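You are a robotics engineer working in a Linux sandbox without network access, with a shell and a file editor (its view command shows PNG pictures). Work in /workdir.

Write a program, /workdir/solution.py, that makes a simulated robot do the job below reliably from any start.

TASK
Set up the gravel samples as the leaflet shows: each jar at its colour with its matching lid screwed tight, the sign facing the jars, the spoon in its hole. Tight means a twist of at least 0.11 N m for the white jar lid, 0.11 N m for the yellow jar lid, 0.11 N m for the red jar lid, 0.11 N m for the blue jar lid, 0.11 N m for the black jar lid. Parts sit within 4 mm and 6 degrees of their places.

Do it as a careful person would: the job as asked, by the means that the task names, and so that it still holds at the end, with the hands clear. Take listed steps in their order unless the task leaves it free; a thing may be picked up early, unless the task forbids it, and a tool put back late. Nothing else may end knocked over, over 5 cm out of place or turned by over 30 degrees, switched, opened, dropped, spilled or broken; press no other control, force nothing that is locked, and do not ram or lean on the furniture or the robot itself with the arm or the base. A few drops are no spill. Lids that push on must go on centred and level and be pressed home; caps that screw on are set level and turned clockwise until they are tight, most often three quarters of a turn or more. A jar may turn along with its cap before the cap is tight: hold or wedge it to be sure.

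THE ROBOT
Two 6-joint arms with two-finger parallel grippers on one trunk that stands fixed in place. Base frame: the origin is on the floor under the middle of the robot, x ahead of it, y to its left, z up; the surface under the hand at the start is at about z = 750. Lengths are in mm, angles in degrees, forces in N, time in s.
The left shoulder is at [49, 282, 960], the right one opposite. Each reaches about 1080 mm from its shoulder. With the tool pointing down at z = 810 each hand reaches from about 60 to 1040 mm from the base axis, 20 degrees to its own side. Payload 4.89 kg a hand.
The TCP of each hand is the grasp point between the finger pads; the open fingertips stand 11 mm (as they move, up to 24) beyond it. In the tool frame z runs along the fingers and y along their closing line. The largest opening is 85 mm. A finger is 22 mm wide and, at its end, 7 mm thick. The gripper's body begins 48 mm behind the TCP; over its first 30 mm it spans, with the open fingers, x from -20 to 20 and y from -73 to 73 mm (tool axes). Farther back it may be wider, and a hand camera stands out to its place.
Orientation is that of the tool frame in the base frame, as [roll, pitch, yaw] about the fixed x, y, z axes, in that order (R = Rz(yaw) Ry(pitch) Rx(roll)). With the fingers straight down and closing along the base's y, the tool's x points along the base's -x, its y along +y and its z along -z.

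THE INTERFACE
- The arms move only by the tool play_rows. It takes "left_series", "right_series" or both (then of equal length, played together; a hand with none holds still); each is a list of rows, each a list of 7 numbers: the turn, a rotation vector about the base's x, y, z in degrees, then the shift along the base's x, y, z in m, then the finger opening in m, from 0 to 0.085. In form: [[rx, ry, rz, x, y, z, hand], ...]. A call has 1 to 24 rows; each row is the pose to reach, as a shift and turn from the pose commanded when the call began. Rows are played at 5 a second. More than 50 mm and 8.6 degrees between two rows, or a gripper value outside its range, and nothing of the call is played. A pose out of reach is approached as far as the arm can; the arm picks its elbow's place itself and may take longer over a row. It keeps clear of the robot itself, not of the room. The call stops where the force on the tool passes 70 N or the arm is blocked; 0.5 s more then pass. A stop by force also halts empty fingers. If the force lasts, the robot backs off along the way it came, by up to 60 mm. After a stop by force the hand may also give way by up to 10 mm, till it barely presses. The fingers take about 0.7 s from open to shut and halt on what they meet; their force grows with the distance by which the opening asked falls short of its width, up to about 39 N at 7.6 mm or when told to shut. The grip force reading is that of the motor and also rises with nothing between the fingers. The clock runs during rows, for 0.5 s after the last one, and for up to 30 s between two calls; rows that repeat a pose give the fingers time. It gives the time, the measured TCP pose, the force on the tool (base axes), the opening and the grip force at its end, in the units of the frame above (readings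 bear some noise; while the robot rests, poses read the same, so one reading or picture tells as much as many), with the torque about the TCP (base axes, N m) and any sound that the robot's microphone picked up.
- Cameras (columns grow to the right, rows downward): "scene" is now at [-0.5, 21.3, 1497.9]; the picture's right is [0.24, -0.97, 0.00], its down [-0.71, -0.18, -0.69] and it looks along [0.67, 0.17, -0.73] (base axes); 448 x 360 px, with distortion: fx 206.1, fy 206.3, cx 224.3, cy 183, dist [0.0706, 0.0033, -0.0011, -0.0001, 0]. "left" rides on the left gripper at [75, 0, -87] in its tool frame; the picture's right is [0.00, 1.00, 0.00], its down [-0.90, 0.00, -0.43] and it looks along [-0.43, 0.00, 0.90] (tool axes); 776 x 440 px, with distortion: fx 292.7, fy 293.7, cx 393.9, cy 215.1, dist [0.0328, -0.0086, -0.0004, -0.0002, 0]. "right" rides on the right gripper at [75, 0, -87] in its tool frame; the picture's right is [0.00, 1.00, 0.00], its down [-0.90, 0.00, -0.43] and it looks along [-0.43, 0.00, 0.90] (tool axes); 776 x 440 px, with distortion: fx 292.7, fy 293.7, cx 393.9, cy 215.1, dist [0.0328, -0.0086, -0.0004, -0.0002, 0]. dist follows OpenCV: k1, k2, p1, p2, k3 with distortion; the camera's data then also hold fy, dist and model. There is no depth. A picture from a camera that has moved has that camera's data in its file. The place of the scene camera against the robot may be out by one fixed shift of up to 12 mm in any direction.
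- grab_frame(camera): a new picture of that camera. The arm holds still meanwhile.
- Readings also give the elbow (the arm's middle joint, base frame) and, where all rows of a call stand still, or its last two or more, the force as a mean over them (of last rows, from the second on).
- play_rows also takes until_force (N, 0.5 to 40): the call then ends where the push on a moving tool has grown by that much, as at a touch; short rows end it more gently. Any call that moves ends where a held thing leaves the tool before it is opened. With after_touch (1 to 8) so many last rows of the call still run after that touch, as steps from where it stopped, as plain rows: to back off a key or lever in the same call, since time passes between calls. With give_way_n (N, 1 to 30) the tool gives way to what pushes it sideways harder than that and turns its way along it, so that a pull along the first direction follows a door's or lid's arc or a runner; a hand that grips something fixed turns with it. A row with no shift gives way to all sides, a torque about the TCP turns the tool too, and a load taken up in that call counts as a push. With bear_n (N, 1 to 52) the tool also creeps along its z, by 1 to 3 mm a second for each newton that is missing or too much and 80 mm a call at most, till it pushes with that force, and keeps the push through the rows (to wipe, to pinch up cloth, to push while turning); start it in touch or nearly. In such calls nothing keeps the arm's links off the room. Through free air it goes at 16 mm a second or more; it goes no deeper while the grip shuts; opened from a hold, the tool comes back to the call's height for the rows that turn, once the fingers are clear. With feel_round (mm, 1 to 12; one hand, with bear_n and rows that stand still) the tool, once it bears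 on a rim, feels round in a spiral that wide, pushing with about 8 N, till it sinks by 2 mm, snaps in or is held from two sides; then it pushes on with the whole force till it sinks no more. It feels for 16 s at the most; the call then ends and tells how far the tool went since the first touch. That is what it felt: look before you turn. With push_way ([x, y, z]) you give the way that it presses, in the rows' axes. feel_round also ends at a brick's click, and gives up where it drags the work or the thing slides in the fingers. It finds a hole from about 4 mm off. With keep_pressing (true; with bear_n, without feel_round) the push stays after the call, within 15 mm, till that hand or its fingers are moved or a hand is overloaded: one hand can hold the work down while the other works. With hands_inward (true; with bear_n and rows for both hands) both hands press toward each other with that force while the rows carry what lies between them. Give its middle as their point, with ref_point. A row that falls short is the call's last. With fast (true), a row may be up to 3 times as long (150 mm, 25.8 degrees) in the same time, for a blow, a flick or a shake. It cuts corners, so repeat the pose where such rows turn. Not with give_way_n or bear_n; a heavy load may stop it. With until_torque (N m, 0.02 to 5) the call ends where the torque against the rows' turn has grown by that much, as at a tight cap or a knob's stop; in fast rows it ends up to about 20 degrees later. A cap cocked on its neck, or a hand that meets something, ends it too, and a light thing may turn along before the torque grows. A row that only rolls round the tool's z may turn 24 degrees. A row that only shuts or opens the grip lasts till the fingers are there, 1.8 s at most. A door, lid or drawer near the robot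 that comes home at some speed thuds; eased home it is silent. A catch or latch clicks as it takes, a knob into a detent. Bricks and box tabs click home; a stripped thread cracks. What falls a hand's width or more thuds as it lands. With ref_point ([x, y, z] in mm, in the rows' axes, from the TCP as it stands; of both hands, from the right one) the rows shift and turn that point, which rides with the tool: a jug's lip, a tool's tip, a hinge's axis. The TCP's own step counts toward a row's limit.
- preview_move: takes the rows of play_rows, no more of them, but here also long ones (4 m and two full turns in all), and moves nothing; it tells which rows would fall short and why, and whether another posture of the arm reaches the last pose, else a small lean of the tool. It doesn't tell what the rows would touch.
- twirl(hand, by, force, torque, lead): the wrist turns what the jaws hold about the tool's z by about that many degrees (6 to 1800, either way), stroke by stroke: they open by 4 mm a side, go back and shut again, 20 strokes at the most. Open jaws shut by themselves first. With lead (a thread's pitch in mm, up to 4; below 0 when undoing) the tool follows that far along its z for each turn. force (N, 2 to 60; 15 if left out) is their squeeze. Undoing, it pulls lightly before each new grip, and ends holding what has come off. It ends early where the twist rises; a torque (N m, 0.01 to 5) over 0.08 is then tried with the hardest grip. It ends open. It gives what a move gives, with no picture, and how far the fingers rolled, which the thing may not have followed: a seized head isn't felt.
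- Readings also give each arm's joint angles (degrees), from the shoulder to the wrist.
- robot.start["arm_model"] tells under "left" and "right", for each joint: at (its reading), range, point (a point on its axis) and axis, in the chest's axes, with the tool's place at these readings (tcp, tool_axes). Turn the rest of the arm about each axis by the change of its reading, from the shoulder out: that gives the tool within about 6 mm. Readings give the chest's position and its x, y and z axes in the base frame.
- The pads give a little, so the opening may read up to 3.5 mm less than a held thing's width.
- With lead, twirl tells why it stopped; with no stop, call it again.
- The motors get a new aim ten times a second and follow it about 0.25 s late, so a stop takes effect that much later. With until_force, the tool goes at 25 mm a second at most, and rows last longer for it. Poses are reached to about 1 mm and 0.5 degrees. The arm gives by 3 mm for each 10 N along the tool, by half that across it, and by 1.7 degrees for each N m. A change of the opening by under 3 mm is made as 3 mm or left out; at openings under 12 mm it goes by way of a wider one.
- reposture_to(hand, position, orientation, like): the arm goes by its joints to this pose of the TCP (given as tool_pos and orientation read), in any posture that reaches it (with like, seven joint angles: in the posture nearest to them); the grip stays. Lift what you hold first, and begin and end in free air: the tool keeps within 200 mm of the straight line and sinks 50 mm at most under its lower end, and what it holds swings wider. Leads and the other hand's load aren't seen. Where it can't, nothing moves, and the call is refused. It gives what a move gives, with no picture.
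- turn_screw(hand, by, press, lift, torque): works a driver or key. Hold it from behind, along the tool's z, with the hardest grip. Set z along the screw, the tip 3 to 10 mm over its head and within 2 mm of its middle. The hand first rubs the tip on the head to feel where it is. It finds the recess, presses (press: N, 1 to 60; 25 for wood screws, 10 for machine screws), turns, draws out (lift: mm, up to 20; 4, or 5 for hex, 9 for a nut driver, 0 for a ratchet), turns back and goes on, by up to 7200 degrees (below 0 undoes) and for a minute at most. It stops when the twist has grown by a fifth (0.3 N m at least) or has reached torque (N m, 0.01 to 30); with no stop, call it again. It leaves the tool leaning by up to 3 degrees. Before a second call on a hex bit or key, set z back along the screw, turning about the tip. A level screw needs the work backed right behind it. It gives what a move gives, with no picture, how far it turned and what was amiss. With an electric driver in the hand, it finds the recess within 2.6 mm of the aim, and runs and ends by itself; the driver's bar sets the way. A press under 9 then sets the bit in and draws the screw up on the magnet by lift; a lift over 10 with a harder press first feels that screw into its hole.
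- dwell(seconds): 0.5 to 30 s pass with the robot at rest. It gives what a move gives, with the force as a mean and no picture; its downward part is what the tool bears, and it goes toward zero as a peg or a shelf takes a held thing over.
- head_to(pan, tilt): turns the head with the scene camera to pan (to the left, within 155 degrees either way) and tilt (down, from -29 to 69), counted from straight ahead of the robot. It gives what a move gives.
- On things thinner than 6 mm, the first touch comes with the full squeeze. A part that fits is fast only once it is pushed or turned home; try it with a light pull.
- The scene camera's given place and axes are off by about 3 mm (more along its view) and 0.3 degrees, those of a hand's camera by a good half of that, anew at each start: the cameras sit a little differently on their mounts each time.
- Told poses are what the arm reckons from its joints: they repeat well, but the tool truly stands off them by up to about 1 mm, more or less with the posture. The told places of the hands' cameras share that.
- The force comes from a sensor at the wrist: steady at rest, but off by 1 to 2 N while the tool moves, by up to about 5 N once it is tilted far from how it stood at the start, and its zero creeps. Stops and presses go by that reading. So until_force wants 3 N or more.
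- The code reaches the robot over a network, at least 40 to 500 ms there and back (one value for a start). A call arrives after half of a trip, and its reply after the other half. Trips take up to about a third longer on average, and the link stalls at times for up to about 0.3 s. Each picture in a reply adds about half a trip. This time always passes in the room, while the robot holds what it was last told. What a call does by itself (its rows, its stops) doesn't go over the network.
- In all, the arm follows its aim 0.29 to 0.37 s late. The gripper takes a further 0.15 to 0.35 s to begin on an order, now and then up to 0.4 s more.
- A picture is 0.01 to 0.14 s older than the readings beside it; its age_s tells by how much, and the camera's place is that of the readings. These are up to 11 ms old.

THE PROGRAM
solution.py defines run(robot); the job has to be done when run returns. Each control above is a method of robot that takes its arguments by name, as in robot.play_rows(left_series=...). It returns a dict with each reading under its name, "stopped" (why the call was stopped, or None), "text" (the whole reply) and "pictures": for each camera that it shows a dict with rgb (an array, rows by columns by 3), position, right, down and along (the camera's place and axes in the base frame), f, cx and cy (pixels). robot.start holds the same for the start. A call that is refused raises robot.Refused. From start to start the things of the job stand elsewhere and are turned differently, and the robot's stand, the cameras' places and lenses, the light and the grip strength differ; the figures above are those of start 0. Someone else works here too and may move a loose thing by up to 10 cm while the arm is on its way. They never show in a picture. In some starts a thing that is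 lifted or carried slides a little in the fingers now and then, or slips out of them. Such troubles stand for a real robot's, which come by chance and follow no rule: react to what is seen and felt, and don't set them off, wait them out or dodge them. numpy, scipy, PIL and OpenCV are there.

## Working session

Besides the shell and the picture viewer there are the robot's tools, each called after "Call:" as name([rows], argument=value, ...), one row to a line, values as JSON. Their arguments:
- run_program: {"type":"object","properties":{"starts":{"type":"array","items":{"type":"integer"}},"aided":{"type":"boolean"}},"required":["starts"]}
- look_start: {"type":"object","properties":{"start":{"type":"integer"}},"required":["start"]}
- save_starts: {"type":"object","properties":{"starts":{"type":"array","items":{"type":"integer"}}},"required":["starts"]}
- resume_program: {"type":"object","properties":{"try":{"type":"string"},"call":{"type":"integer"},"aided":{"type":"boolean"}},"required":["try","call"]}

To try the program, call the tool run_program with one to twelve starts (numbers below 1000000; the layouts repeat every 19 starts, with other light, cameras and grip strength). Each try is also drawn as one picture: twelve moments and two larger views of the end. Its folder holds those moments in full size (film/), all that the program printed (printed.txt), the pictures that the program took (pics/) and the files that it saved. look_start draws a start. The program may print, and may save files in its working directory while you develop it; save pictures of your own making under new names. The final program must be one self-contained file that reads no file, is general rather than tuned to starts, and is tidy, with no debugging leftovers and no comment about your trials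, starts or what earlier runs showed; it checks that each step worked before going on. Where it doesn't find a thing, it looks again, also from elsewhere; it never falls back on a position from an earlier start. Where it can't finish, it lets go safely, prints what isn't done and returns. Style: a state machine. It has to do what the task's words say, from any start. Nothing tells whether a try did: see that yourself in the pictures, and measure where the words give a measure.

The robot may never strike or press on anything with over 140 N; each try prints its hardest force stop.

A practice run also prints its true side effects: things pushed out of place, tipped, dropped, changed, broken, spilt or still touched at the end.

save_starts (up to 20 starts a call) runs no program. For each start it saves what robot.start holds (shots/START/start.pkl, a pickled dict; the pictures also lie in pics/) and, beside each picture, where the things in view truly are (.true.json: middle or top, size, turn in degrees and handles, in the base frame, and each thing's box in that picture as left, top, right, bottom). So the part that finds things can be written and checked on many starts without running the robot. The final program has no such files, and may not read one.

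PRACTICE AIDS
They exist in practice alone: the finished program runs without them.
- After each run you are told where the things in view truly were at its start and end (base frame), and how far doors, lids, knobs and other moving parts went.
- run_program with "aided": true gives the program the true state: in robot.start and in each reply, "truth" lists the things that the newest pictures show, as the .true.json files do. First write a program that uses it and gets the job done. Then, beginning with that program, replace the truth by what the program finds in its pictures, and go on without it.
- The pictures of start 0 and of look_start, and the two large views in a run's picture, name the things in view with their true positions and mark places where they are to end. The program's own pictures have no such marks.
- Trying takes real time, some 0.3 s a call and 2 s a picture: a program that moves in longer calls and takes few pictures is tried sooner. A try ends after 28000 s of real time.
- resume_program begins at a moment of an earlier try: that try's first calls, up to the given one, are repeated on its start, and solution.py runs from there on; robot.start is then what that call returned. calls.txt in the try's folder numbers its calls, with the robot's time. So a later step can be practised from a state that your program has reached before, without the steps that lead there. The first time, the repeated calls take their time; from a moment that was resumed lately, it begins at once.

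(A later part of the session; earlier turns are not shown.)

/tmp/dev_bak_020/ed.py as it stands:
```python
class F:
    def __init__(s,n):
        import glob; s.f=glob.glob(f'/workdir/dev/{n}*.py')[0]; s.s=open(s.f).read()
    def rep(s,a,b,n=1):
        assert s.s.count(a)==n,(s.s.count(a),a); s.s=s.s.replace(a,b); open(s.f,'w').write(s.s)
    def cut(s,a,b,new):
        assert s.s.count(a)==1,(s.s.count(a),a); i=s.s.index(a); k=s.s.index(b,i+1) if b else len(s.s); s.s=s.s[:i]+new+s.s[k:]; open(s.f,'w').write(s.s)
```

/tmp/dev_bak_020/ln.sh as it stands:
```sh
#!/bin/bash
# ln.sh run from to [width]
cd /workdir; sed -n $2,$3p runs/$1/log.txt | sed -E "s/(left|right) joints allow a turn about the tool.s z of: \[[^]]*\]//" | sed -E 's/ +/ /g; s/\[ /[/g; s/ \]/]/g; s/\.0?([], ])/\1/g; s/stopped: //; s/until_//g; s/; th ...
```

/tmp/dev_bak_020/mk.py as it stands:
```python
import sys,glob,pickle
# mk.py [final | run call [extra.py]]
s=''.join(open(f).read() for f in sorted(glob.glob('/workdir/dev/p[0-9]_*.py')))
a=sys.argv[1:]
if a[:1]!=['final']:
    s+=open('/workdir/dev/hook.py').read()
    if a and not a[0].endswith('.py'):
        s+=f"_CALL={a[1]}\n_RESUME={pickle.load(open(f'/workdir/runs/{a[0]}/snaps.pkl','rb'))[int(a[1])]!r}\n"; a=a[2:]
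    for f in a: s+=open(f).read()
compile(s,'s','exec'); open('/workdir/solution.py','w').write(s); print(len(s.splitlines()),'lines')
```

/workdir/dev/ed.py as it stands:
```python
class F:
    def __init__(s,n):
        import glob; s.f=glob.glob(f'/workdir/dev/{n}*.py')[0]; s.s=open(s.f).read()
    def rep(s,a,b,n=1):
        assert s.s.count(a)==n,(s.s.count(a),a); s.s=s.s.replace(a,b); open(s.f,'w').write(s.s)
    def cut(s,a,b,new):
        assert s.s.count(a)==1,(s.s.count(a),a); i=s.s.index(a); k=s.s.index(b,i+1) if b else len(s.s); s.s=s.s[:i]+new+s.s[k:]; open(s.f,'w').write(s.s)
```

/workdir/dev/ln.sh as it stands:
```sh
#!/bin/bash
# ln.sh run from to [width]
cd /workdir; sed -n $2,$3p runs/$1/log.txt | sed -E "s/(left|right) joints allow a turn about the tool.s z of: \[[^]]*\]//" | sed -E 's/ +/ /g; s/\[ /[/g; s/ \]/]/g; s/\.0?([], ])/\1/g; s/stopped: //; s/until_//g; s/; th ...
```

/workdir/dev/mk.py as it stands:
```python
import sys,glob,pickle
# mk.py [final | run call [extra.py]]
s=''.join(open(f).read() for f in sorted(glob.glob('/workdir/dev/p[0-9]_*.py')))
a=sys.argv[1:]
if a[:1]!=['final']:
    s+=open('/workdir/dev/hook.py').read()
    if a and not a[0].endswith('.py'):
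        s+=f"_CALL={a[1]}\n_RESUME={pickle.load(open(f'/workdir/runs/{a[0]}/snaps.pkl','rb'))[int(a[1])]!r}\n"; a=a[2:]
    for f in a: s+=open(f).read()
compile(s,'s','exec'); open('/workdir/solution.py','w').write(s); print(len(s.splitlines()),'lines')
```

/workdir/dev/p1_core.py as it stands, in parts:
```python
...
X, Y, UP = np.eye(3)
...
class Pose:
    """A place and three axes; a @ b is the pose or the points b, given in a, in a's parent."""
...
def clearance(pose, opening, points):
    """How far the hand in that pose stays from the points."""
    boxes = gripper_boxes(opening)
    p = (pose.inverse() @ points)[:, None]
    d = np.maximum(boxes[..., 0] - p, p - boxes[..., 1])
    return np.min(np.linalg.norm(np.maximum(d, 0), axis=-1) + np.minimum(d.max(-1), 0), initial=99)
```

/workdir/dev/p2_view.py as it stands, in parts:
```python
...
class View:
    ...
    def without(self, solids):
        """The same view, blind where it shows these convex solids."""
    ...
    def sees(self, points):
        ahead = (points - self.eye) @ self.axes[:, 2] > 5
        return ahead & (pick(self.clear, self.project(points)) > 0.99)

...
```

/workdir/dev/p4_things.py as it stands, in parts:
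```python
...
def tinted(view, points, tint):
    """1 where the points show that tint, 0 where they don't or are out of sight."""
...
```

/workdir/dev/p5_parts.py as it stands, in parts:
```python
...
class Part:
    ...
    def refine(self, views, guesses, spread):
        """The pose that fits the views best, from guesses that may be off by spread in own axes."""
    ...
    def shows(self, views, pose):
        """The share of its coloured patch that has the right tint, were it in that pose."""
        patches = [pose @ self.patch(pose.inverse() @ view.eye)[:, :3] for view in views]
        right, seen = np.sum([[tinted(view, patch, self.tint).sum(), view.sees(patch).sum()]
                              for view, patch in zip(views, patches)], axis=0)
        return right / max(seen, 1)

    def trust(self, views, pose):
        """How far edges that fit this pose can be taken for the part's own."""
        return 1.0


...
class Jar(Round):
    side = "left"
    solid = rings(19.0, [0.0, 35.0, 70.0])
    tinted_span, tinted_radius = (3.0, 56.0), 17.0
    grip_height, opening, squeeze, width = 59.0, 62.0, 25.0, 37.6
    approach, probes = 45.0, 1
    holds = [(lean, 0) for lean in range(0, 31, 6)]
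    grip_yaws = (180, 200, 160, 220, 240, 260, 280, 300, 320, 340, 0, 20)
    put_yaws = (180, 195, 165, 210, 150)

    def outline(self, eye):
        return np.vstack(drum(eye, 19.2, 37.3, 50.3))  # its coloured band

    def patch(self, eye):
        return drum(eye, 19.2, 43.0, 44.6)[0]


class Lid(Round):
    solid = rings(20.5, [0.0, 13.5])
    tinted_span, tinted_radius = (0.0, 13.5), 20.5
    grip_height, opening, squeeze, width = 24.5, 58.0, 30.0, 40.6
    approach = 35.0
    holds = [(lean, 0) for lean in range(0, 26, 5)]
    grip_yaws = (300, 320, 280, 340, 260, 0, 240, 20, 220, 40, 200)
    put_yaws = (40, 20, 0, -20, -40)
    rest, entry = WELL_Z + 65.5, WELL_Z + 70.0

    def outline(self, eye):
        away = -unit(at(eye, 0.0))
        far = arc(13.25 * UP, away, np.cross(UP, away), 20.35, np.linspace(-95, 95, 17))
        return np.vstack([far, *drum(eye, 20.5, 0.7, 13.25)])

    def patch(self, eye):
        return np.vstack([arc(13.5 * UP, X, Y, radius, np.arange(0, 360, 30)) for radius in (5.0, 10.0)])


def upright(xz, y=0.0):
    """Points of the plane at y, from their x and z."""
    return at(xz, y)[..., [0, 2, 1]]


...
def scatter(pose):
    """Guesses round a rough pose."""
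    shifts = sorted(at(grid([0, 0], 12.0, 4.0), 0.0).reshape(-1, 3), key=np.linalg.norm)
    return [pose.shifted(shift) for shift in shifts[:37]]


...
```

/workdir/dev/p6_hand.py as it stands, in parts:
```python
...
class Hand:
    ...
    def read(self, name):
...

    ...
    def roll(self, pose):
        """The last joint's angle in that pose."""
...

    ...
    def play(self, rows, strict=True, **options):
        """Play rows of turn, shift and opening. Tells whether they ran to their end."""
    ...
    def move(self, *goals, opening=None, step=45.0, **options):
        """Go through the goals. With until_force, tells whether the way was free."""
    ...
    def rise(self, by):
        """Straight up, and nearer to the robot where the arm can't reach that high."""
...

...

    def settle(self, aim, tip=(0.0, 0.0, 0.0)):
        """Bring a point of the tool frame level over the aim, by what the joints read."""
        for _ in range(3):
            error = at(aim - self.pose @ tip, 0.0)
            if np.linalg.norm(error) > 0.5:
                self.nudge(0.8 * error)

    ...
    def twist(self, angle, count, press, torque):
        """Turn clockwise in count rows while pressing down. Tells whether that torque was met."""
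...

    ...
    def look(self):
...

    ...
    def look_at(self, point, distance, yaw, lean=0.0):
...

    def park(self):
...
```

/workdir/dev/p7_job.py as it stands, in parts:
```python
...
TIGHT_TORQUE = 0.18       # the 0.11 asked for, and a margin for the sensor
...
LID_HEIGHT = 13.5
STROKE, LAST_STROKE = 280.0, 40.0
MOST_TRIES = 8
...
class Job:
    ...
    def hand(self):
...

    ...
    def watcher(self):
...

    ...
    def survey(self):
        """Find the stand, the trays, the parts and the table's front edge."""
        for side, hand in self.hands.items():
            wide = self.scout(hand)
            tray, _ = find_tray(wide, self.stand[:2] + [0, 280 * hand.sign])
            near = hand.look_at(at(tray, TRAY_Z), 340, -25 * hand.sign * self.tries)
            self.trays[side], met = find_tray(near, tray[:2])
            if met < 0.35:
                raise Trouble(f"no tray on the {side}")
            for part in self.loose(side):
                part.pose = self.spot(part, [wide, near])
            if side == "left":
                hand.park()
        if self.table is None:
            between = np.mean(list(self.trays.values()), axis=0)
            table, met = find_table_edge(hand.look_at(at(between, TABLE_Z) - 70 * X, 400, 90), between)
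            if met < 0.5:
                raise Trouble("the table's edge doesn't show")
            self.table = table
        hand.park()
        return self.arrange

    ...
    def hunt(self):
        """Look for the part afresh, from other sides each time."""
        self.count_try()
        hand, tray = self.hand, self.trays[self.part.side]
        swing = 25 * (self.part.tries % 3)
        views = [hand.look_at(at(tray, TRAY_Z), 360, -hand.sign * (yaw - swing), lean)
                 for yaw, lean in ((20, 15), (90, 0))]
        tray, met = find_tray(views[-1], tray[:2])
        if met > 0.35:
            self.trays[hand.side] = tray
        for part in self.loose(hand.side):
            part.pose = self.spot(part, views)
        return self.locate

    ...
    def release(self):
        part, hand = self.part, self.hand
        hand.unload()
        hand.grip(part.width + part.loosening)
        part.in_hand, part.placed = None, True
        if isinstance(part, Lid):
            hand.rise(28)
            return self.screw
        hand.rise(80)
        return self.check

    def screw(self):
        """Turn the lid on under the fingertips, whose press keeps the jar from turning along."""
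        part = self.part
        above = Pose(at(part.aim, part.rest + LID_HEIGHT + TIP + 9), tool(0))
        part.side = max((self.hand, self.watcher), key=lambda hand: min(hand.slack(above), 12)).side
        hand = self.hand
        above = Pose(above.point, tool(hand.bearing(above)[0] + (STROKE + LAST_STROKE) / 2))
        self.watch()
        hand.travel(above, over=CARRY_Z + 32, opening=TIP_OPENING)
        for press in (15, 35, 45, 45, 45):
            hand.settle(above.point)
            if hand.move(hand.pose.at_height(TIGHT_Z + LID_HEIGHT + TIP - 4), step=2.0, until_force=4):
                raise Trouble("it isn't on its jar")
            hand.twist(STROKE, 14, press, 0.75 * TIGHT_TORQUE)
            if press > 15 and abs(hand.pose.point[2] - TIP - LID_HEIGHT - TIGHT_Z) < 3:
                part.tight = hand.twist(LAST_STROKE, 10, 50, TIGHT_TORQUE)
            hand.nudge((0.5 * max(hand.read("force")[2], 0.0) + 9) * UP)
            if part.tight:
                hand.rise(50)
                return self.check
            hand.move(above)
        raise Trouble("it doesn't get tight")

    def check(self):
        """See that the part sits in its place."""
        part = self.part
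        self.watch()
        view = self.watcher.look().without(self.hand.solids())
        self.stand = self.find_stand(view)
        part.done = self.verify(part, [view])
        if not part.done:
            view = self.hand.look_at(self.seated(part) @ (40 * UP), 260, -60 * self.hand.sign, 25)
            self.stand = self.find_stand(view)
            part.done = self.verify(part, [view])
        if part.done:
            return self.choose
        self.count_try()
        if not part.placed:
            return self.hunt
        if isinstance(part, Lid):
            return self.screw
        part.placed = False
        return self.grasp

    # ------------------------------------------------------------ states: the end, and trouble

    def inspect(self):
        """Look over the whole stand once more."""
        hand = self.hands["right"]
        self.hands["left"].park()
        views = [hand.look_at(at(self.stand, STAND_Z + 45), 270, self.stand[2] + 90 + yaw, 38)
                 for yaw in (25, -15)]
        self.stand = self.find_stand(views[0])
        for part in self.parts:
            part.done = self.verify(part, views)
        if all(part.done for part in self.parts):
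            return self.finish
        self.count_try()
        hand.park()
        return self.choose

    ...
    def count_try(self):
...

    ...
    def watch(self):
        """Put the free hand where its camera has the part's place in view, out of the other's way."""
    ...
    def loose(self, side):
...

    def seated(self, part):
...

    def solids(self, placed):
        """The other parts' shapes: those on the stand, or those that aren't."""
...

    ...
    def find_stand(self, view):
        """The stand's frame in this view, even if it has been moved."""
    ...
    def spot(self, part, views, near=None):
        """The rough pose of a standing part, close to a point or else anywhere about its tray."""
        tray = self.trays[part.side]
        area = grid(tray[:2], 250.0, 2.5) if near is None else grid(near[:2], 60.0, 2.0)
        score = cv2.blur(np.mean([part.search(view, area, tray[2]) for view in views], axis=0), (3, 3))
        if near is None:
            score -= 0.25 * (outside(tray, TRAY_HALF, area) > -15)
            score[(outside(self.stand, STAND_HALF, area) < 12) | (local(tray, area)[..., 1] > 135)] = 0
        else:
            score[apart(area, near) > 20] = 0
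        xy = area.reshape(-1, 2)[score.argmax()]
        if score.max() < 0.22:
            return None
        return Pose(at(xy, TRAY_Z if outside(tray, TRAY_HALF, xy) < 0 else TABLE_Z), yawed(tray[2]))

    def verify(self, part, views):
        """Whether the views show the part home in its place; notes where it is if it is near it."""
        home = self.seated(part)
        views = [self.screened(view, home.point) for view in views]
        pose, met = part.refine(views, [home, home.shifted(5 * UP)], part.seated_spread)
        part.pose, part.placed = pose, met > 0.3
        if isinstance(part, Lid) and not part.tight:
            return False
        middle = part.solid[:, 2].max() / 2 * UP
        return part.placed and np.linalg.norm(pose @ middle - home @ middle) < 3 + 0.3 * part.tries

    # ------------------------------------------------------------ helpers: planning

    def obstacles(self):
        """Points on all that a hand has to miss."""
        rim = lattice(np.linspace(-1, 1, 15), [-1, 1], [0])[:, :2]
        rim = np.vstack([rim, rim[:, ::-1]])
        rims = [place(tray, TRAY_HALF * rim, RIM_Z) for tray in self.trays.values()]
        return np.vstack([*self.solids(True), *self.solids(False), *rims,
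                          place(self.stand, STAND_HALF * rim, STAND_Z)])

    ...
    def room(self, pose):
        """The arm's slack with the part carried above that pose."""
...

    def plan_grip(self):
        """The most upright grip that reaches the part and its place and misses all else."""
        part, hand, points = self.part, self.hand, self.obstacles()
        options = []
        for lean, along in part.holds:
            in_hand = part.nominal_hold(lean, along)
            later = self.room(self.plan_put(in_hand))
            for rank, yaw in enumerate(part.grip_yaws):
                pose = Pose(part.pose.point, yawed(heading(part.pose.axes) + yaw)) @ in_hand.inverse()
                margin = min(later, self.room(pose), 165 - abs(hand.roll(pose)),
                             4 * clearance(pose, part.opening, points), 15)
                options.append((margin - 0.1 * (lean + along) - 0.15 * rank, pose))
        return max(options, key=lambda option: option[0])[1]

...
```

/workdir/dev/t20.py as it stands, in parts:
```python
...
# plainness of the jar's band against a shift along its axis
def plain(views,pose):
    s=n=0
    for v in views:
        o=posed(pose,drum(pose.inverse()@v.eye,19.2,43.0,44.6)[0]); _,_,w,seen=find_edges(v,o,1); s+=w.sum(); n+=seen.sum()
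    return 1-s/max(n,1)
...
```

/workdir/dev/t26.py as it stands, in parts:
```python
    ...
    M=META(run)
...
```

```bash
cd /workdir && cat > /tmp/e.py <<'E'
exec(open('/workdir/dev/ed.py').read())
f=F('p5')
f.cut('''        patches = [pose @''','''
    def trust(self, views, pose):
        """How far''','''        patch = pose @ upright(self.inner)
        right, seen = np.sum([[tinted(view, patch, self.tint), view.sees(patch)] for view in views], axis=(0, 2))
        return right / max(seen, 1)
''')
f.rep('''

    def patch(self, eye):
        return upright(self.inner)
''','\n')
f.s=f.s.replace('self.patch(','self.plain(').replace('def patch(','def plain(')
f.rep('''(3.0, 56.0), 17.0
''','''(3.0, 56.0), 17.0
    inner = [(x, z) for x in (-8, 0, 8) for z in (25, 35, 45, 55)]
''')
f.rep('''(0.0, 13.5), 20.5
''','''(0.0, 13.5), 20.5
    inner = [(x, 13.5) for x in (-12, -6, 0, 6, 12)]
''')
f=F('p7')
f.cut('''        part.pose, part.placed = pose, met > 0.3''','''
    # ------------------------------------------------------------ helpers: planning''','''        part.placed = met > 0.3 if part.placed else met > 0.55 and part.shows(views, pose) > 0.2
        part.pose = pose if part.placed else None
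        if isinstance(part, Lid) and not part.tight:
            return False
        return part.placed and abs(pose.point[2] - home.point[2]) < 3
''')
f.cut('''    def check(self):''','''
    # ------------------------------------------------------------ states: the end''','''    def check(self):
        """See that the part sits in its place; where that is in doubt, with the other camera too."""
        part = self.part
        self.watch()
        views = [self.watcher.look().without(self.hand.solids())]
        self.stand = self.find_stand(views[0])
        placed = part.placed
        if not self.verify(part, views):
            self.watcher.park()
            views.append(self.hand.look_at(self.seated(part) @ (50 * UP), 260,
                                           self.stand[2] + 90 + 15 * (part.tries % 3 - 1), 35))
            self.stand, part.placed = self.find_stand(views[1]), placed
            self.verify(part, views[1:])
        if part.done:
            return self.choose
        if not part.placed:
            return self.hunt
        self.count_try()
        if isinstance(part, Lid):
            part.aim = part.pose.point
            return self.screw
        part.placed = False
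        return self.grasp
''')
f.rep('''        views = [self.watcher.look().without(self.hand.solids())]
        self.stand = self.find_stand(views[0])
        placed = part.placed
        if not self.verify(part, views):
            self.watcher.park()
            views.append(self.hand.look_at(self.seated(part) @ (50 * UP), 260,
                                           self.stand[2] + 90 + 15 * (part.tries % 3 - 1), 35))
            self.stand, part.placed = self.find_stand(views[1]), placed
            self.verify(part, views[1:])
''','''        view = self.watcher.look().without(self.hand.solids())
        self.stand, placed = self.find_stand(view), part.placed
        self.verify(part, [view])
        if not part.done:
            self.watcher.park()
            facing = self.stand[2] + 90 + 15 * (part.tries % 3 - 1)
            view = self.hand.look_at(self.seated(part) @ (50 * UP), 260, facing, 35)
            self.stand, part.placed = self.find_stand(view), placed
            self.verify(part, [view])
''')
f.rep('''        if isinstance(part, Lid) and not part.tight:
            return False
        return part.placed and abs(pose.point[2] - home.point[2]) < 3
''','''        loose = isinstance(part, Lid) and not part.tight
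        part.done = part.placed and abs(pose.point[2] - home.point[2]) < 3 and not loose
''')
f.rep('"""Whether the views show the part home in its place; notes where it is if it is near it."""','"""Note whether the views show the part at its place, and whether it is home there."""')
f.rep("            part.done = self.verify(part, views)\n","            self.verify(part, views)\n")
f.rep('''        for part in self.loose(hand.side):
            part.pose = self.spot(part, views)
        return self.locate''','''        self.part.pose = None
        for part in self.loose(hand.side):
            part.pose = self.find(part, views) or part.pose
        return self.locate if self.part.pose else self.check''')
f.rep("part.pose = self.spot(part, [wide, near])","part.pose = self.find(part, [wide, near])")
f.rep('''    def verify(self, part''','''    def find(self, part, views):
        """Where the part stands, if anywhere about its tray; the last view is the nearest."""
        rough = self.spot(part, views)
        if rough is None:
            return None
        pose, met = part.refine(views[-1:], scatter(rough), part.standing_spread)
        return pose if met > 0.6 else rough

    def verify(self, part''')
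f.rep("if score.max() < 0.22:","if score.max() < 0.2:")
f.rep('''                margin = min(later, self.room(pose), 165 - abs(hand.roll(pose)),
                             4 * clearance(pose, part.opening, points), 15)
                options.append((margin - 0.1 * (lean + along) - 0.15 * rank, pose))''','''                gap = min(clearance(pose, part.opening, points), 12)
                margin = min(later, self.room(pose), 165 - abs(hand.roll(pose)), 4 * gap, 15)
                options.append((margin + 0.3 * gap - 0.1 * (lean + along) - 0.15 * rank, pose))''')
f.rep('''        hand.rise(80)
        return self.check
''','''        if isinstance(part, Sign):
            # Tipping it both ways centres its foot in the slot, so that it can't lean far.
            touch = part.loosening / 2
            hand.sway([touch + 3, -touch - 3, touch, 0.0])
        hand.rise(80)
        return self.check
''')
f.rep("STROKE, LAST_STROKE = 280.0, 40.0","STROKE, LAST_STROKE = 255.0, 55.0")
f.rep("for press in (15, 35, 45, 45, 45):","for press in (15, 30, 40, 40, 40):")
f.rep("part.tight = hand.twist(LAST_STROKE, 10, 50, TIGHT_TORQUE)","part.tight = hand.twist(LAST_STROKE, 14, 48, TIGHT_TORQUE)")
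f=F('p6')
f.rep('''    def settle(self''','''    def sway(self, offsets):
        """Go slowly to these offsets along the closing line, one after the other."""
        stops = np.repeat([0.0, *offsets], 2)
        path = np.interp(np.arange(24), np.cumsum([0, 0] + [4.4, 1.4] * len(offsets)), stops)
        self.play([(np.zeros(3), y * self.pose.axes[:, 1], self.opening) for y in path])

    def settle(self''')
E
python3 /tmp/e.py; python3 dev/t26.py | tail -12; grep -n -E '^== (release sign|screw black)' runs/020_start{15,22,25}/log.txt
```

```text
020_start22 390 sign 0.5 0.22222222
020_start22 410 sign 0.4523809523809524 0.22222222
020_start25 106 yellow jar 0.24 1.0
020_start25 128 white jar 0.18 1.0
('jar', 'there') [0.58 0.58 0.58 0.58 1.   1.   1.   1.   1.  ]
('jar', 'absent') [0.   0.   0.   0.   0.   0.   0.08 0.2  1.  ]
('lid', 'absent') [0.  0.  0.  0.  0.  0.8 1.  1.  1. ]
('lid', 'there') [1. 1. 1. 1. 1. 1. 1. 1. 1.]
('sign', 'absent') [0. 0. 0. 0. 0. 0. 0. 0. 0.]
('sign', 'there') [0.   0.12 0.22 0.22 0.71 1.   1.   1.   1.  ]
('spoon', 'absent') [0. 0. 0. 0. 0. 0. 0. 0. 0.]
('spoon', 'there') [1. 1. 1. 1. 1. 1. 1. 1. 1.]
runs/020_start15/log.txt:461:== screw black lid call 269 t577.0
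runs/020_start15/log.txt:506:== release sign call 300 t646.6
runs/020_start22/log.txt:510:== screw black lid call 310 t719.4
runs/020_start22/log.txt:553:== release sign call 339 t790.7
runs/020_start25/log.txt:460:== screw black lid call 273 t560.7
runs/020_start25/log.txt:503:== release sign call 302 t635.6
```

```bash
cd /workdir && cat > /tmp/e.py <<'E'
exec(open('/workdir/dev/ed.py').read())
f=F('p6'); f.cut('    def sway(','    def settle(','')
f=F('p7')
f.rep('''            hand.sway([touch + 3, -touch - 3, touch, 0.0])
''','''            hand.move(*(hand.pose @ Pose(y * Y) for y in (touch + 3, -touch - 3, touch, 0)), step=3.0)
''')
E
python3 /tmp/e.py; python3 dev/mk.py 020_start15 269
```

```text
1509 lines
```

Call:
resume_program(try="020_start15", call=269, aided=true)

```text
start 15: the program ran to its end; ended at 716 s after 61 calls; force stops 0; side effects: none; picture: runs/021_start15/film.png
truly, at the start (base frame, mm): wooden sample stand middle [754.0, 26.0, 764.0], turned 2.0 degrees; white gravel jar middle [777.0, 203.0, 789.0], turned -98.0 degrees; yellow gravel jar middle [672.0, 354.0, 789.0], turned -98.0 degrees; red gravel jar middle [724.0, 279.0, 789.0], turned -98.0 degrees; blue gravel jar middle [654.0, 219.0, 789.0], turned -98.0 degrees; black gravel jar middle [795.0, 338.0, 789.0], turned -98.0 degrees; gravel sign middle [785.0, -185.0, 816.0], turned -93.0 degrees; green sample spoon middle [772.0, -286.0, 806.0], turned -93.0 degrees; white jar lid middle [634.0, -196.0, 761.0], turned -93.0 degrees; yellow jar lid middle [630.0, -264.0, 761.0], turned -93.0 degrees; red jar lid middle [700.0, -235.0, 761.0], turned -93.0 degrees; blue jar lid middle [705.0, -160.0, 761.0], turned -93.0 degrees; black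 jar lid middle [639.0, -128.0, 761.0], turned -93.0 degrees; lid tray middle [702.0, -200.0, 760.0], turned -93.0 degrees; tare key middle [894.0, -365.0, 777.0], slid to -0.0 (shut 0.0, open 2.0); jar tray middle [724.0, 279.0, 756.0], turned -98.0 degrees
truly, at the end (base frame, mm): wooden sample stand middle [622.0, 50.0, 764.0], turned -95.0 degrees; white gravel jar middle [626.0, 147.0, 793.0], turned -97.0 degrees; yellow gravel jar middle [621.0, 99.0, 793.0], turned -94.0 degrees; red gravel jar middle [617.0, 52.0, 793.0], turned -94.0 degrees; blue gravel jar middle [613.0, 3.0, 793.0], turned -89.0 degrees; black gravel jar middle [608.0, -46.0, 793.0], turned -95.0 degrees; gravel sign middle [654.0, 48.0, 820.0], turned -95.0 degrees; green sample spoon middle [644.0, -61.0, 810.0], turned -96.0 degrees; white jar lid middle [626.0, 147.0, 825.0], turned -177.0 degrees; yellow jar lid middle [621.0, 99.0, 825.0], turned -173.0 degrees; red jar lid middle [617.0, 52.0, 825.0], turned -174.0 degrees; blue jar lid middle [613.0, 3.0, 825.0], turned -176.0 degrees; black jar lid middle [608.0, -46.0, 825.0], turned 149.0 degrees; jar tray middle [724.0, 279.0, 756.0], turned -98.0 degrees; lid tray middle [701.0, -200.0, 760.0], turned -93.0 degrees; tare key middle [894.0, -365.0, 777.0], slid to -0.0 (shut 0.0, open 2.0)
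truly, parts that move: tare key slides from 0 (shut) to 2 (open) mm: -0 at the start, -0 to -0 on the way, -0 at the end; on/off key slides from 0 (shut) to 2 (open) mm: -0 at the start, -0 to -0 on the way, -0 at the end
All parts are in place.
t 715.9 calls 330 cpu 11
```

```bash
cd /workdir && dev/ln.sh 021_start15 1 20 180 | grep -E 'bear|=='; n=$(grep -n '== release sign' runs/021_start15/log.txt | cut -d: -f1); dev/ln.sh 021_start15 $((n-1)) $((n+8)) 180; python3 dev/mk.py
```

```text
== screw black lid call 269 t0
 273 t587.4 r 17r [-0 -0 -255 0 0 0 22] {bear_n: 15, torque: 0.135} > [607.1 -46.2 857.3] [179.6 -0.3 102.6] F [-1.8 0.1 14.9] M [0.07, -0.07, 0] w 21.6 0 
 278 t604 r 17r [-0 -0 -255 0 0 0 22] {bear_n: 30, torque: 0.135} > [607.9 -45.4 854.8] [-180 0 102.8] F [-4.2 -1.5 30] M [0.03, 0.11, 0.03] w 22 2.1 
 279 t607.2 r 17r [-0 -0 -55 0 0 0 22] {bear_n: 48, torque: 0.18} > [609.3 -45.7 855] [-179.8 0.1 77.1] F [-2.3 -0.9 3.7] M [0.08, -0.11, -0.02] w 22.4 1.8 row 11: the torque grew 
== check black lid call 281 t610.4
== choose black lid call 282 t610.4
== locate sign call 283 t612.4
 297 t650.2 r 20r [0 0 0 0 0 -39 0] {force: 4} > [654.5 47 872.4] [179.9 -0.2 -96.1] F [-1.7 0.1 0.3] M [0.09, -0.1, 0.08] w 2.8 27.7 row 20: TOUCH
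== release sign call 297 t650.2
 298 t652 r 3r [0 0 0 0 0 0 11.8] > [654.4 47 872.5] [179.9 -0.2 -96.1] F [-1.1 0 0.1] M [0.02, -0.16, 0.03] w 12 0 
 299 t656.4 r 18r [0 0 0 0 0 0 11.8] > [655 47.1 872.5] [179.9 -0.2 -96.1] F [-1 -0.7 0] M [0.12, -0.12, 0.03] w 12 0 
 300 t658.8 r 8r [0 0 0 0 0 80 11.8] > [654.6 47.1 952.2] [179.9 -0.2 -96.1] F [-1.3 -0.5 -0.4] M [0.09, -0.18, 0.02] w 12 0.1 
== check sign call 300 t658.8
 301 look left
 STAND met 0.97 [622.7 50.1 -95.7] err [0.7 0.1 -0.7]
 FIT sign 2 met 0.75 [654.1 47 820.6] d [0.9 0 0.2] [0.4 -0.8 0.1] err [1.1 -1 0.6] tilt 0
== choose sign call 301 t658.8
1507 lines
```

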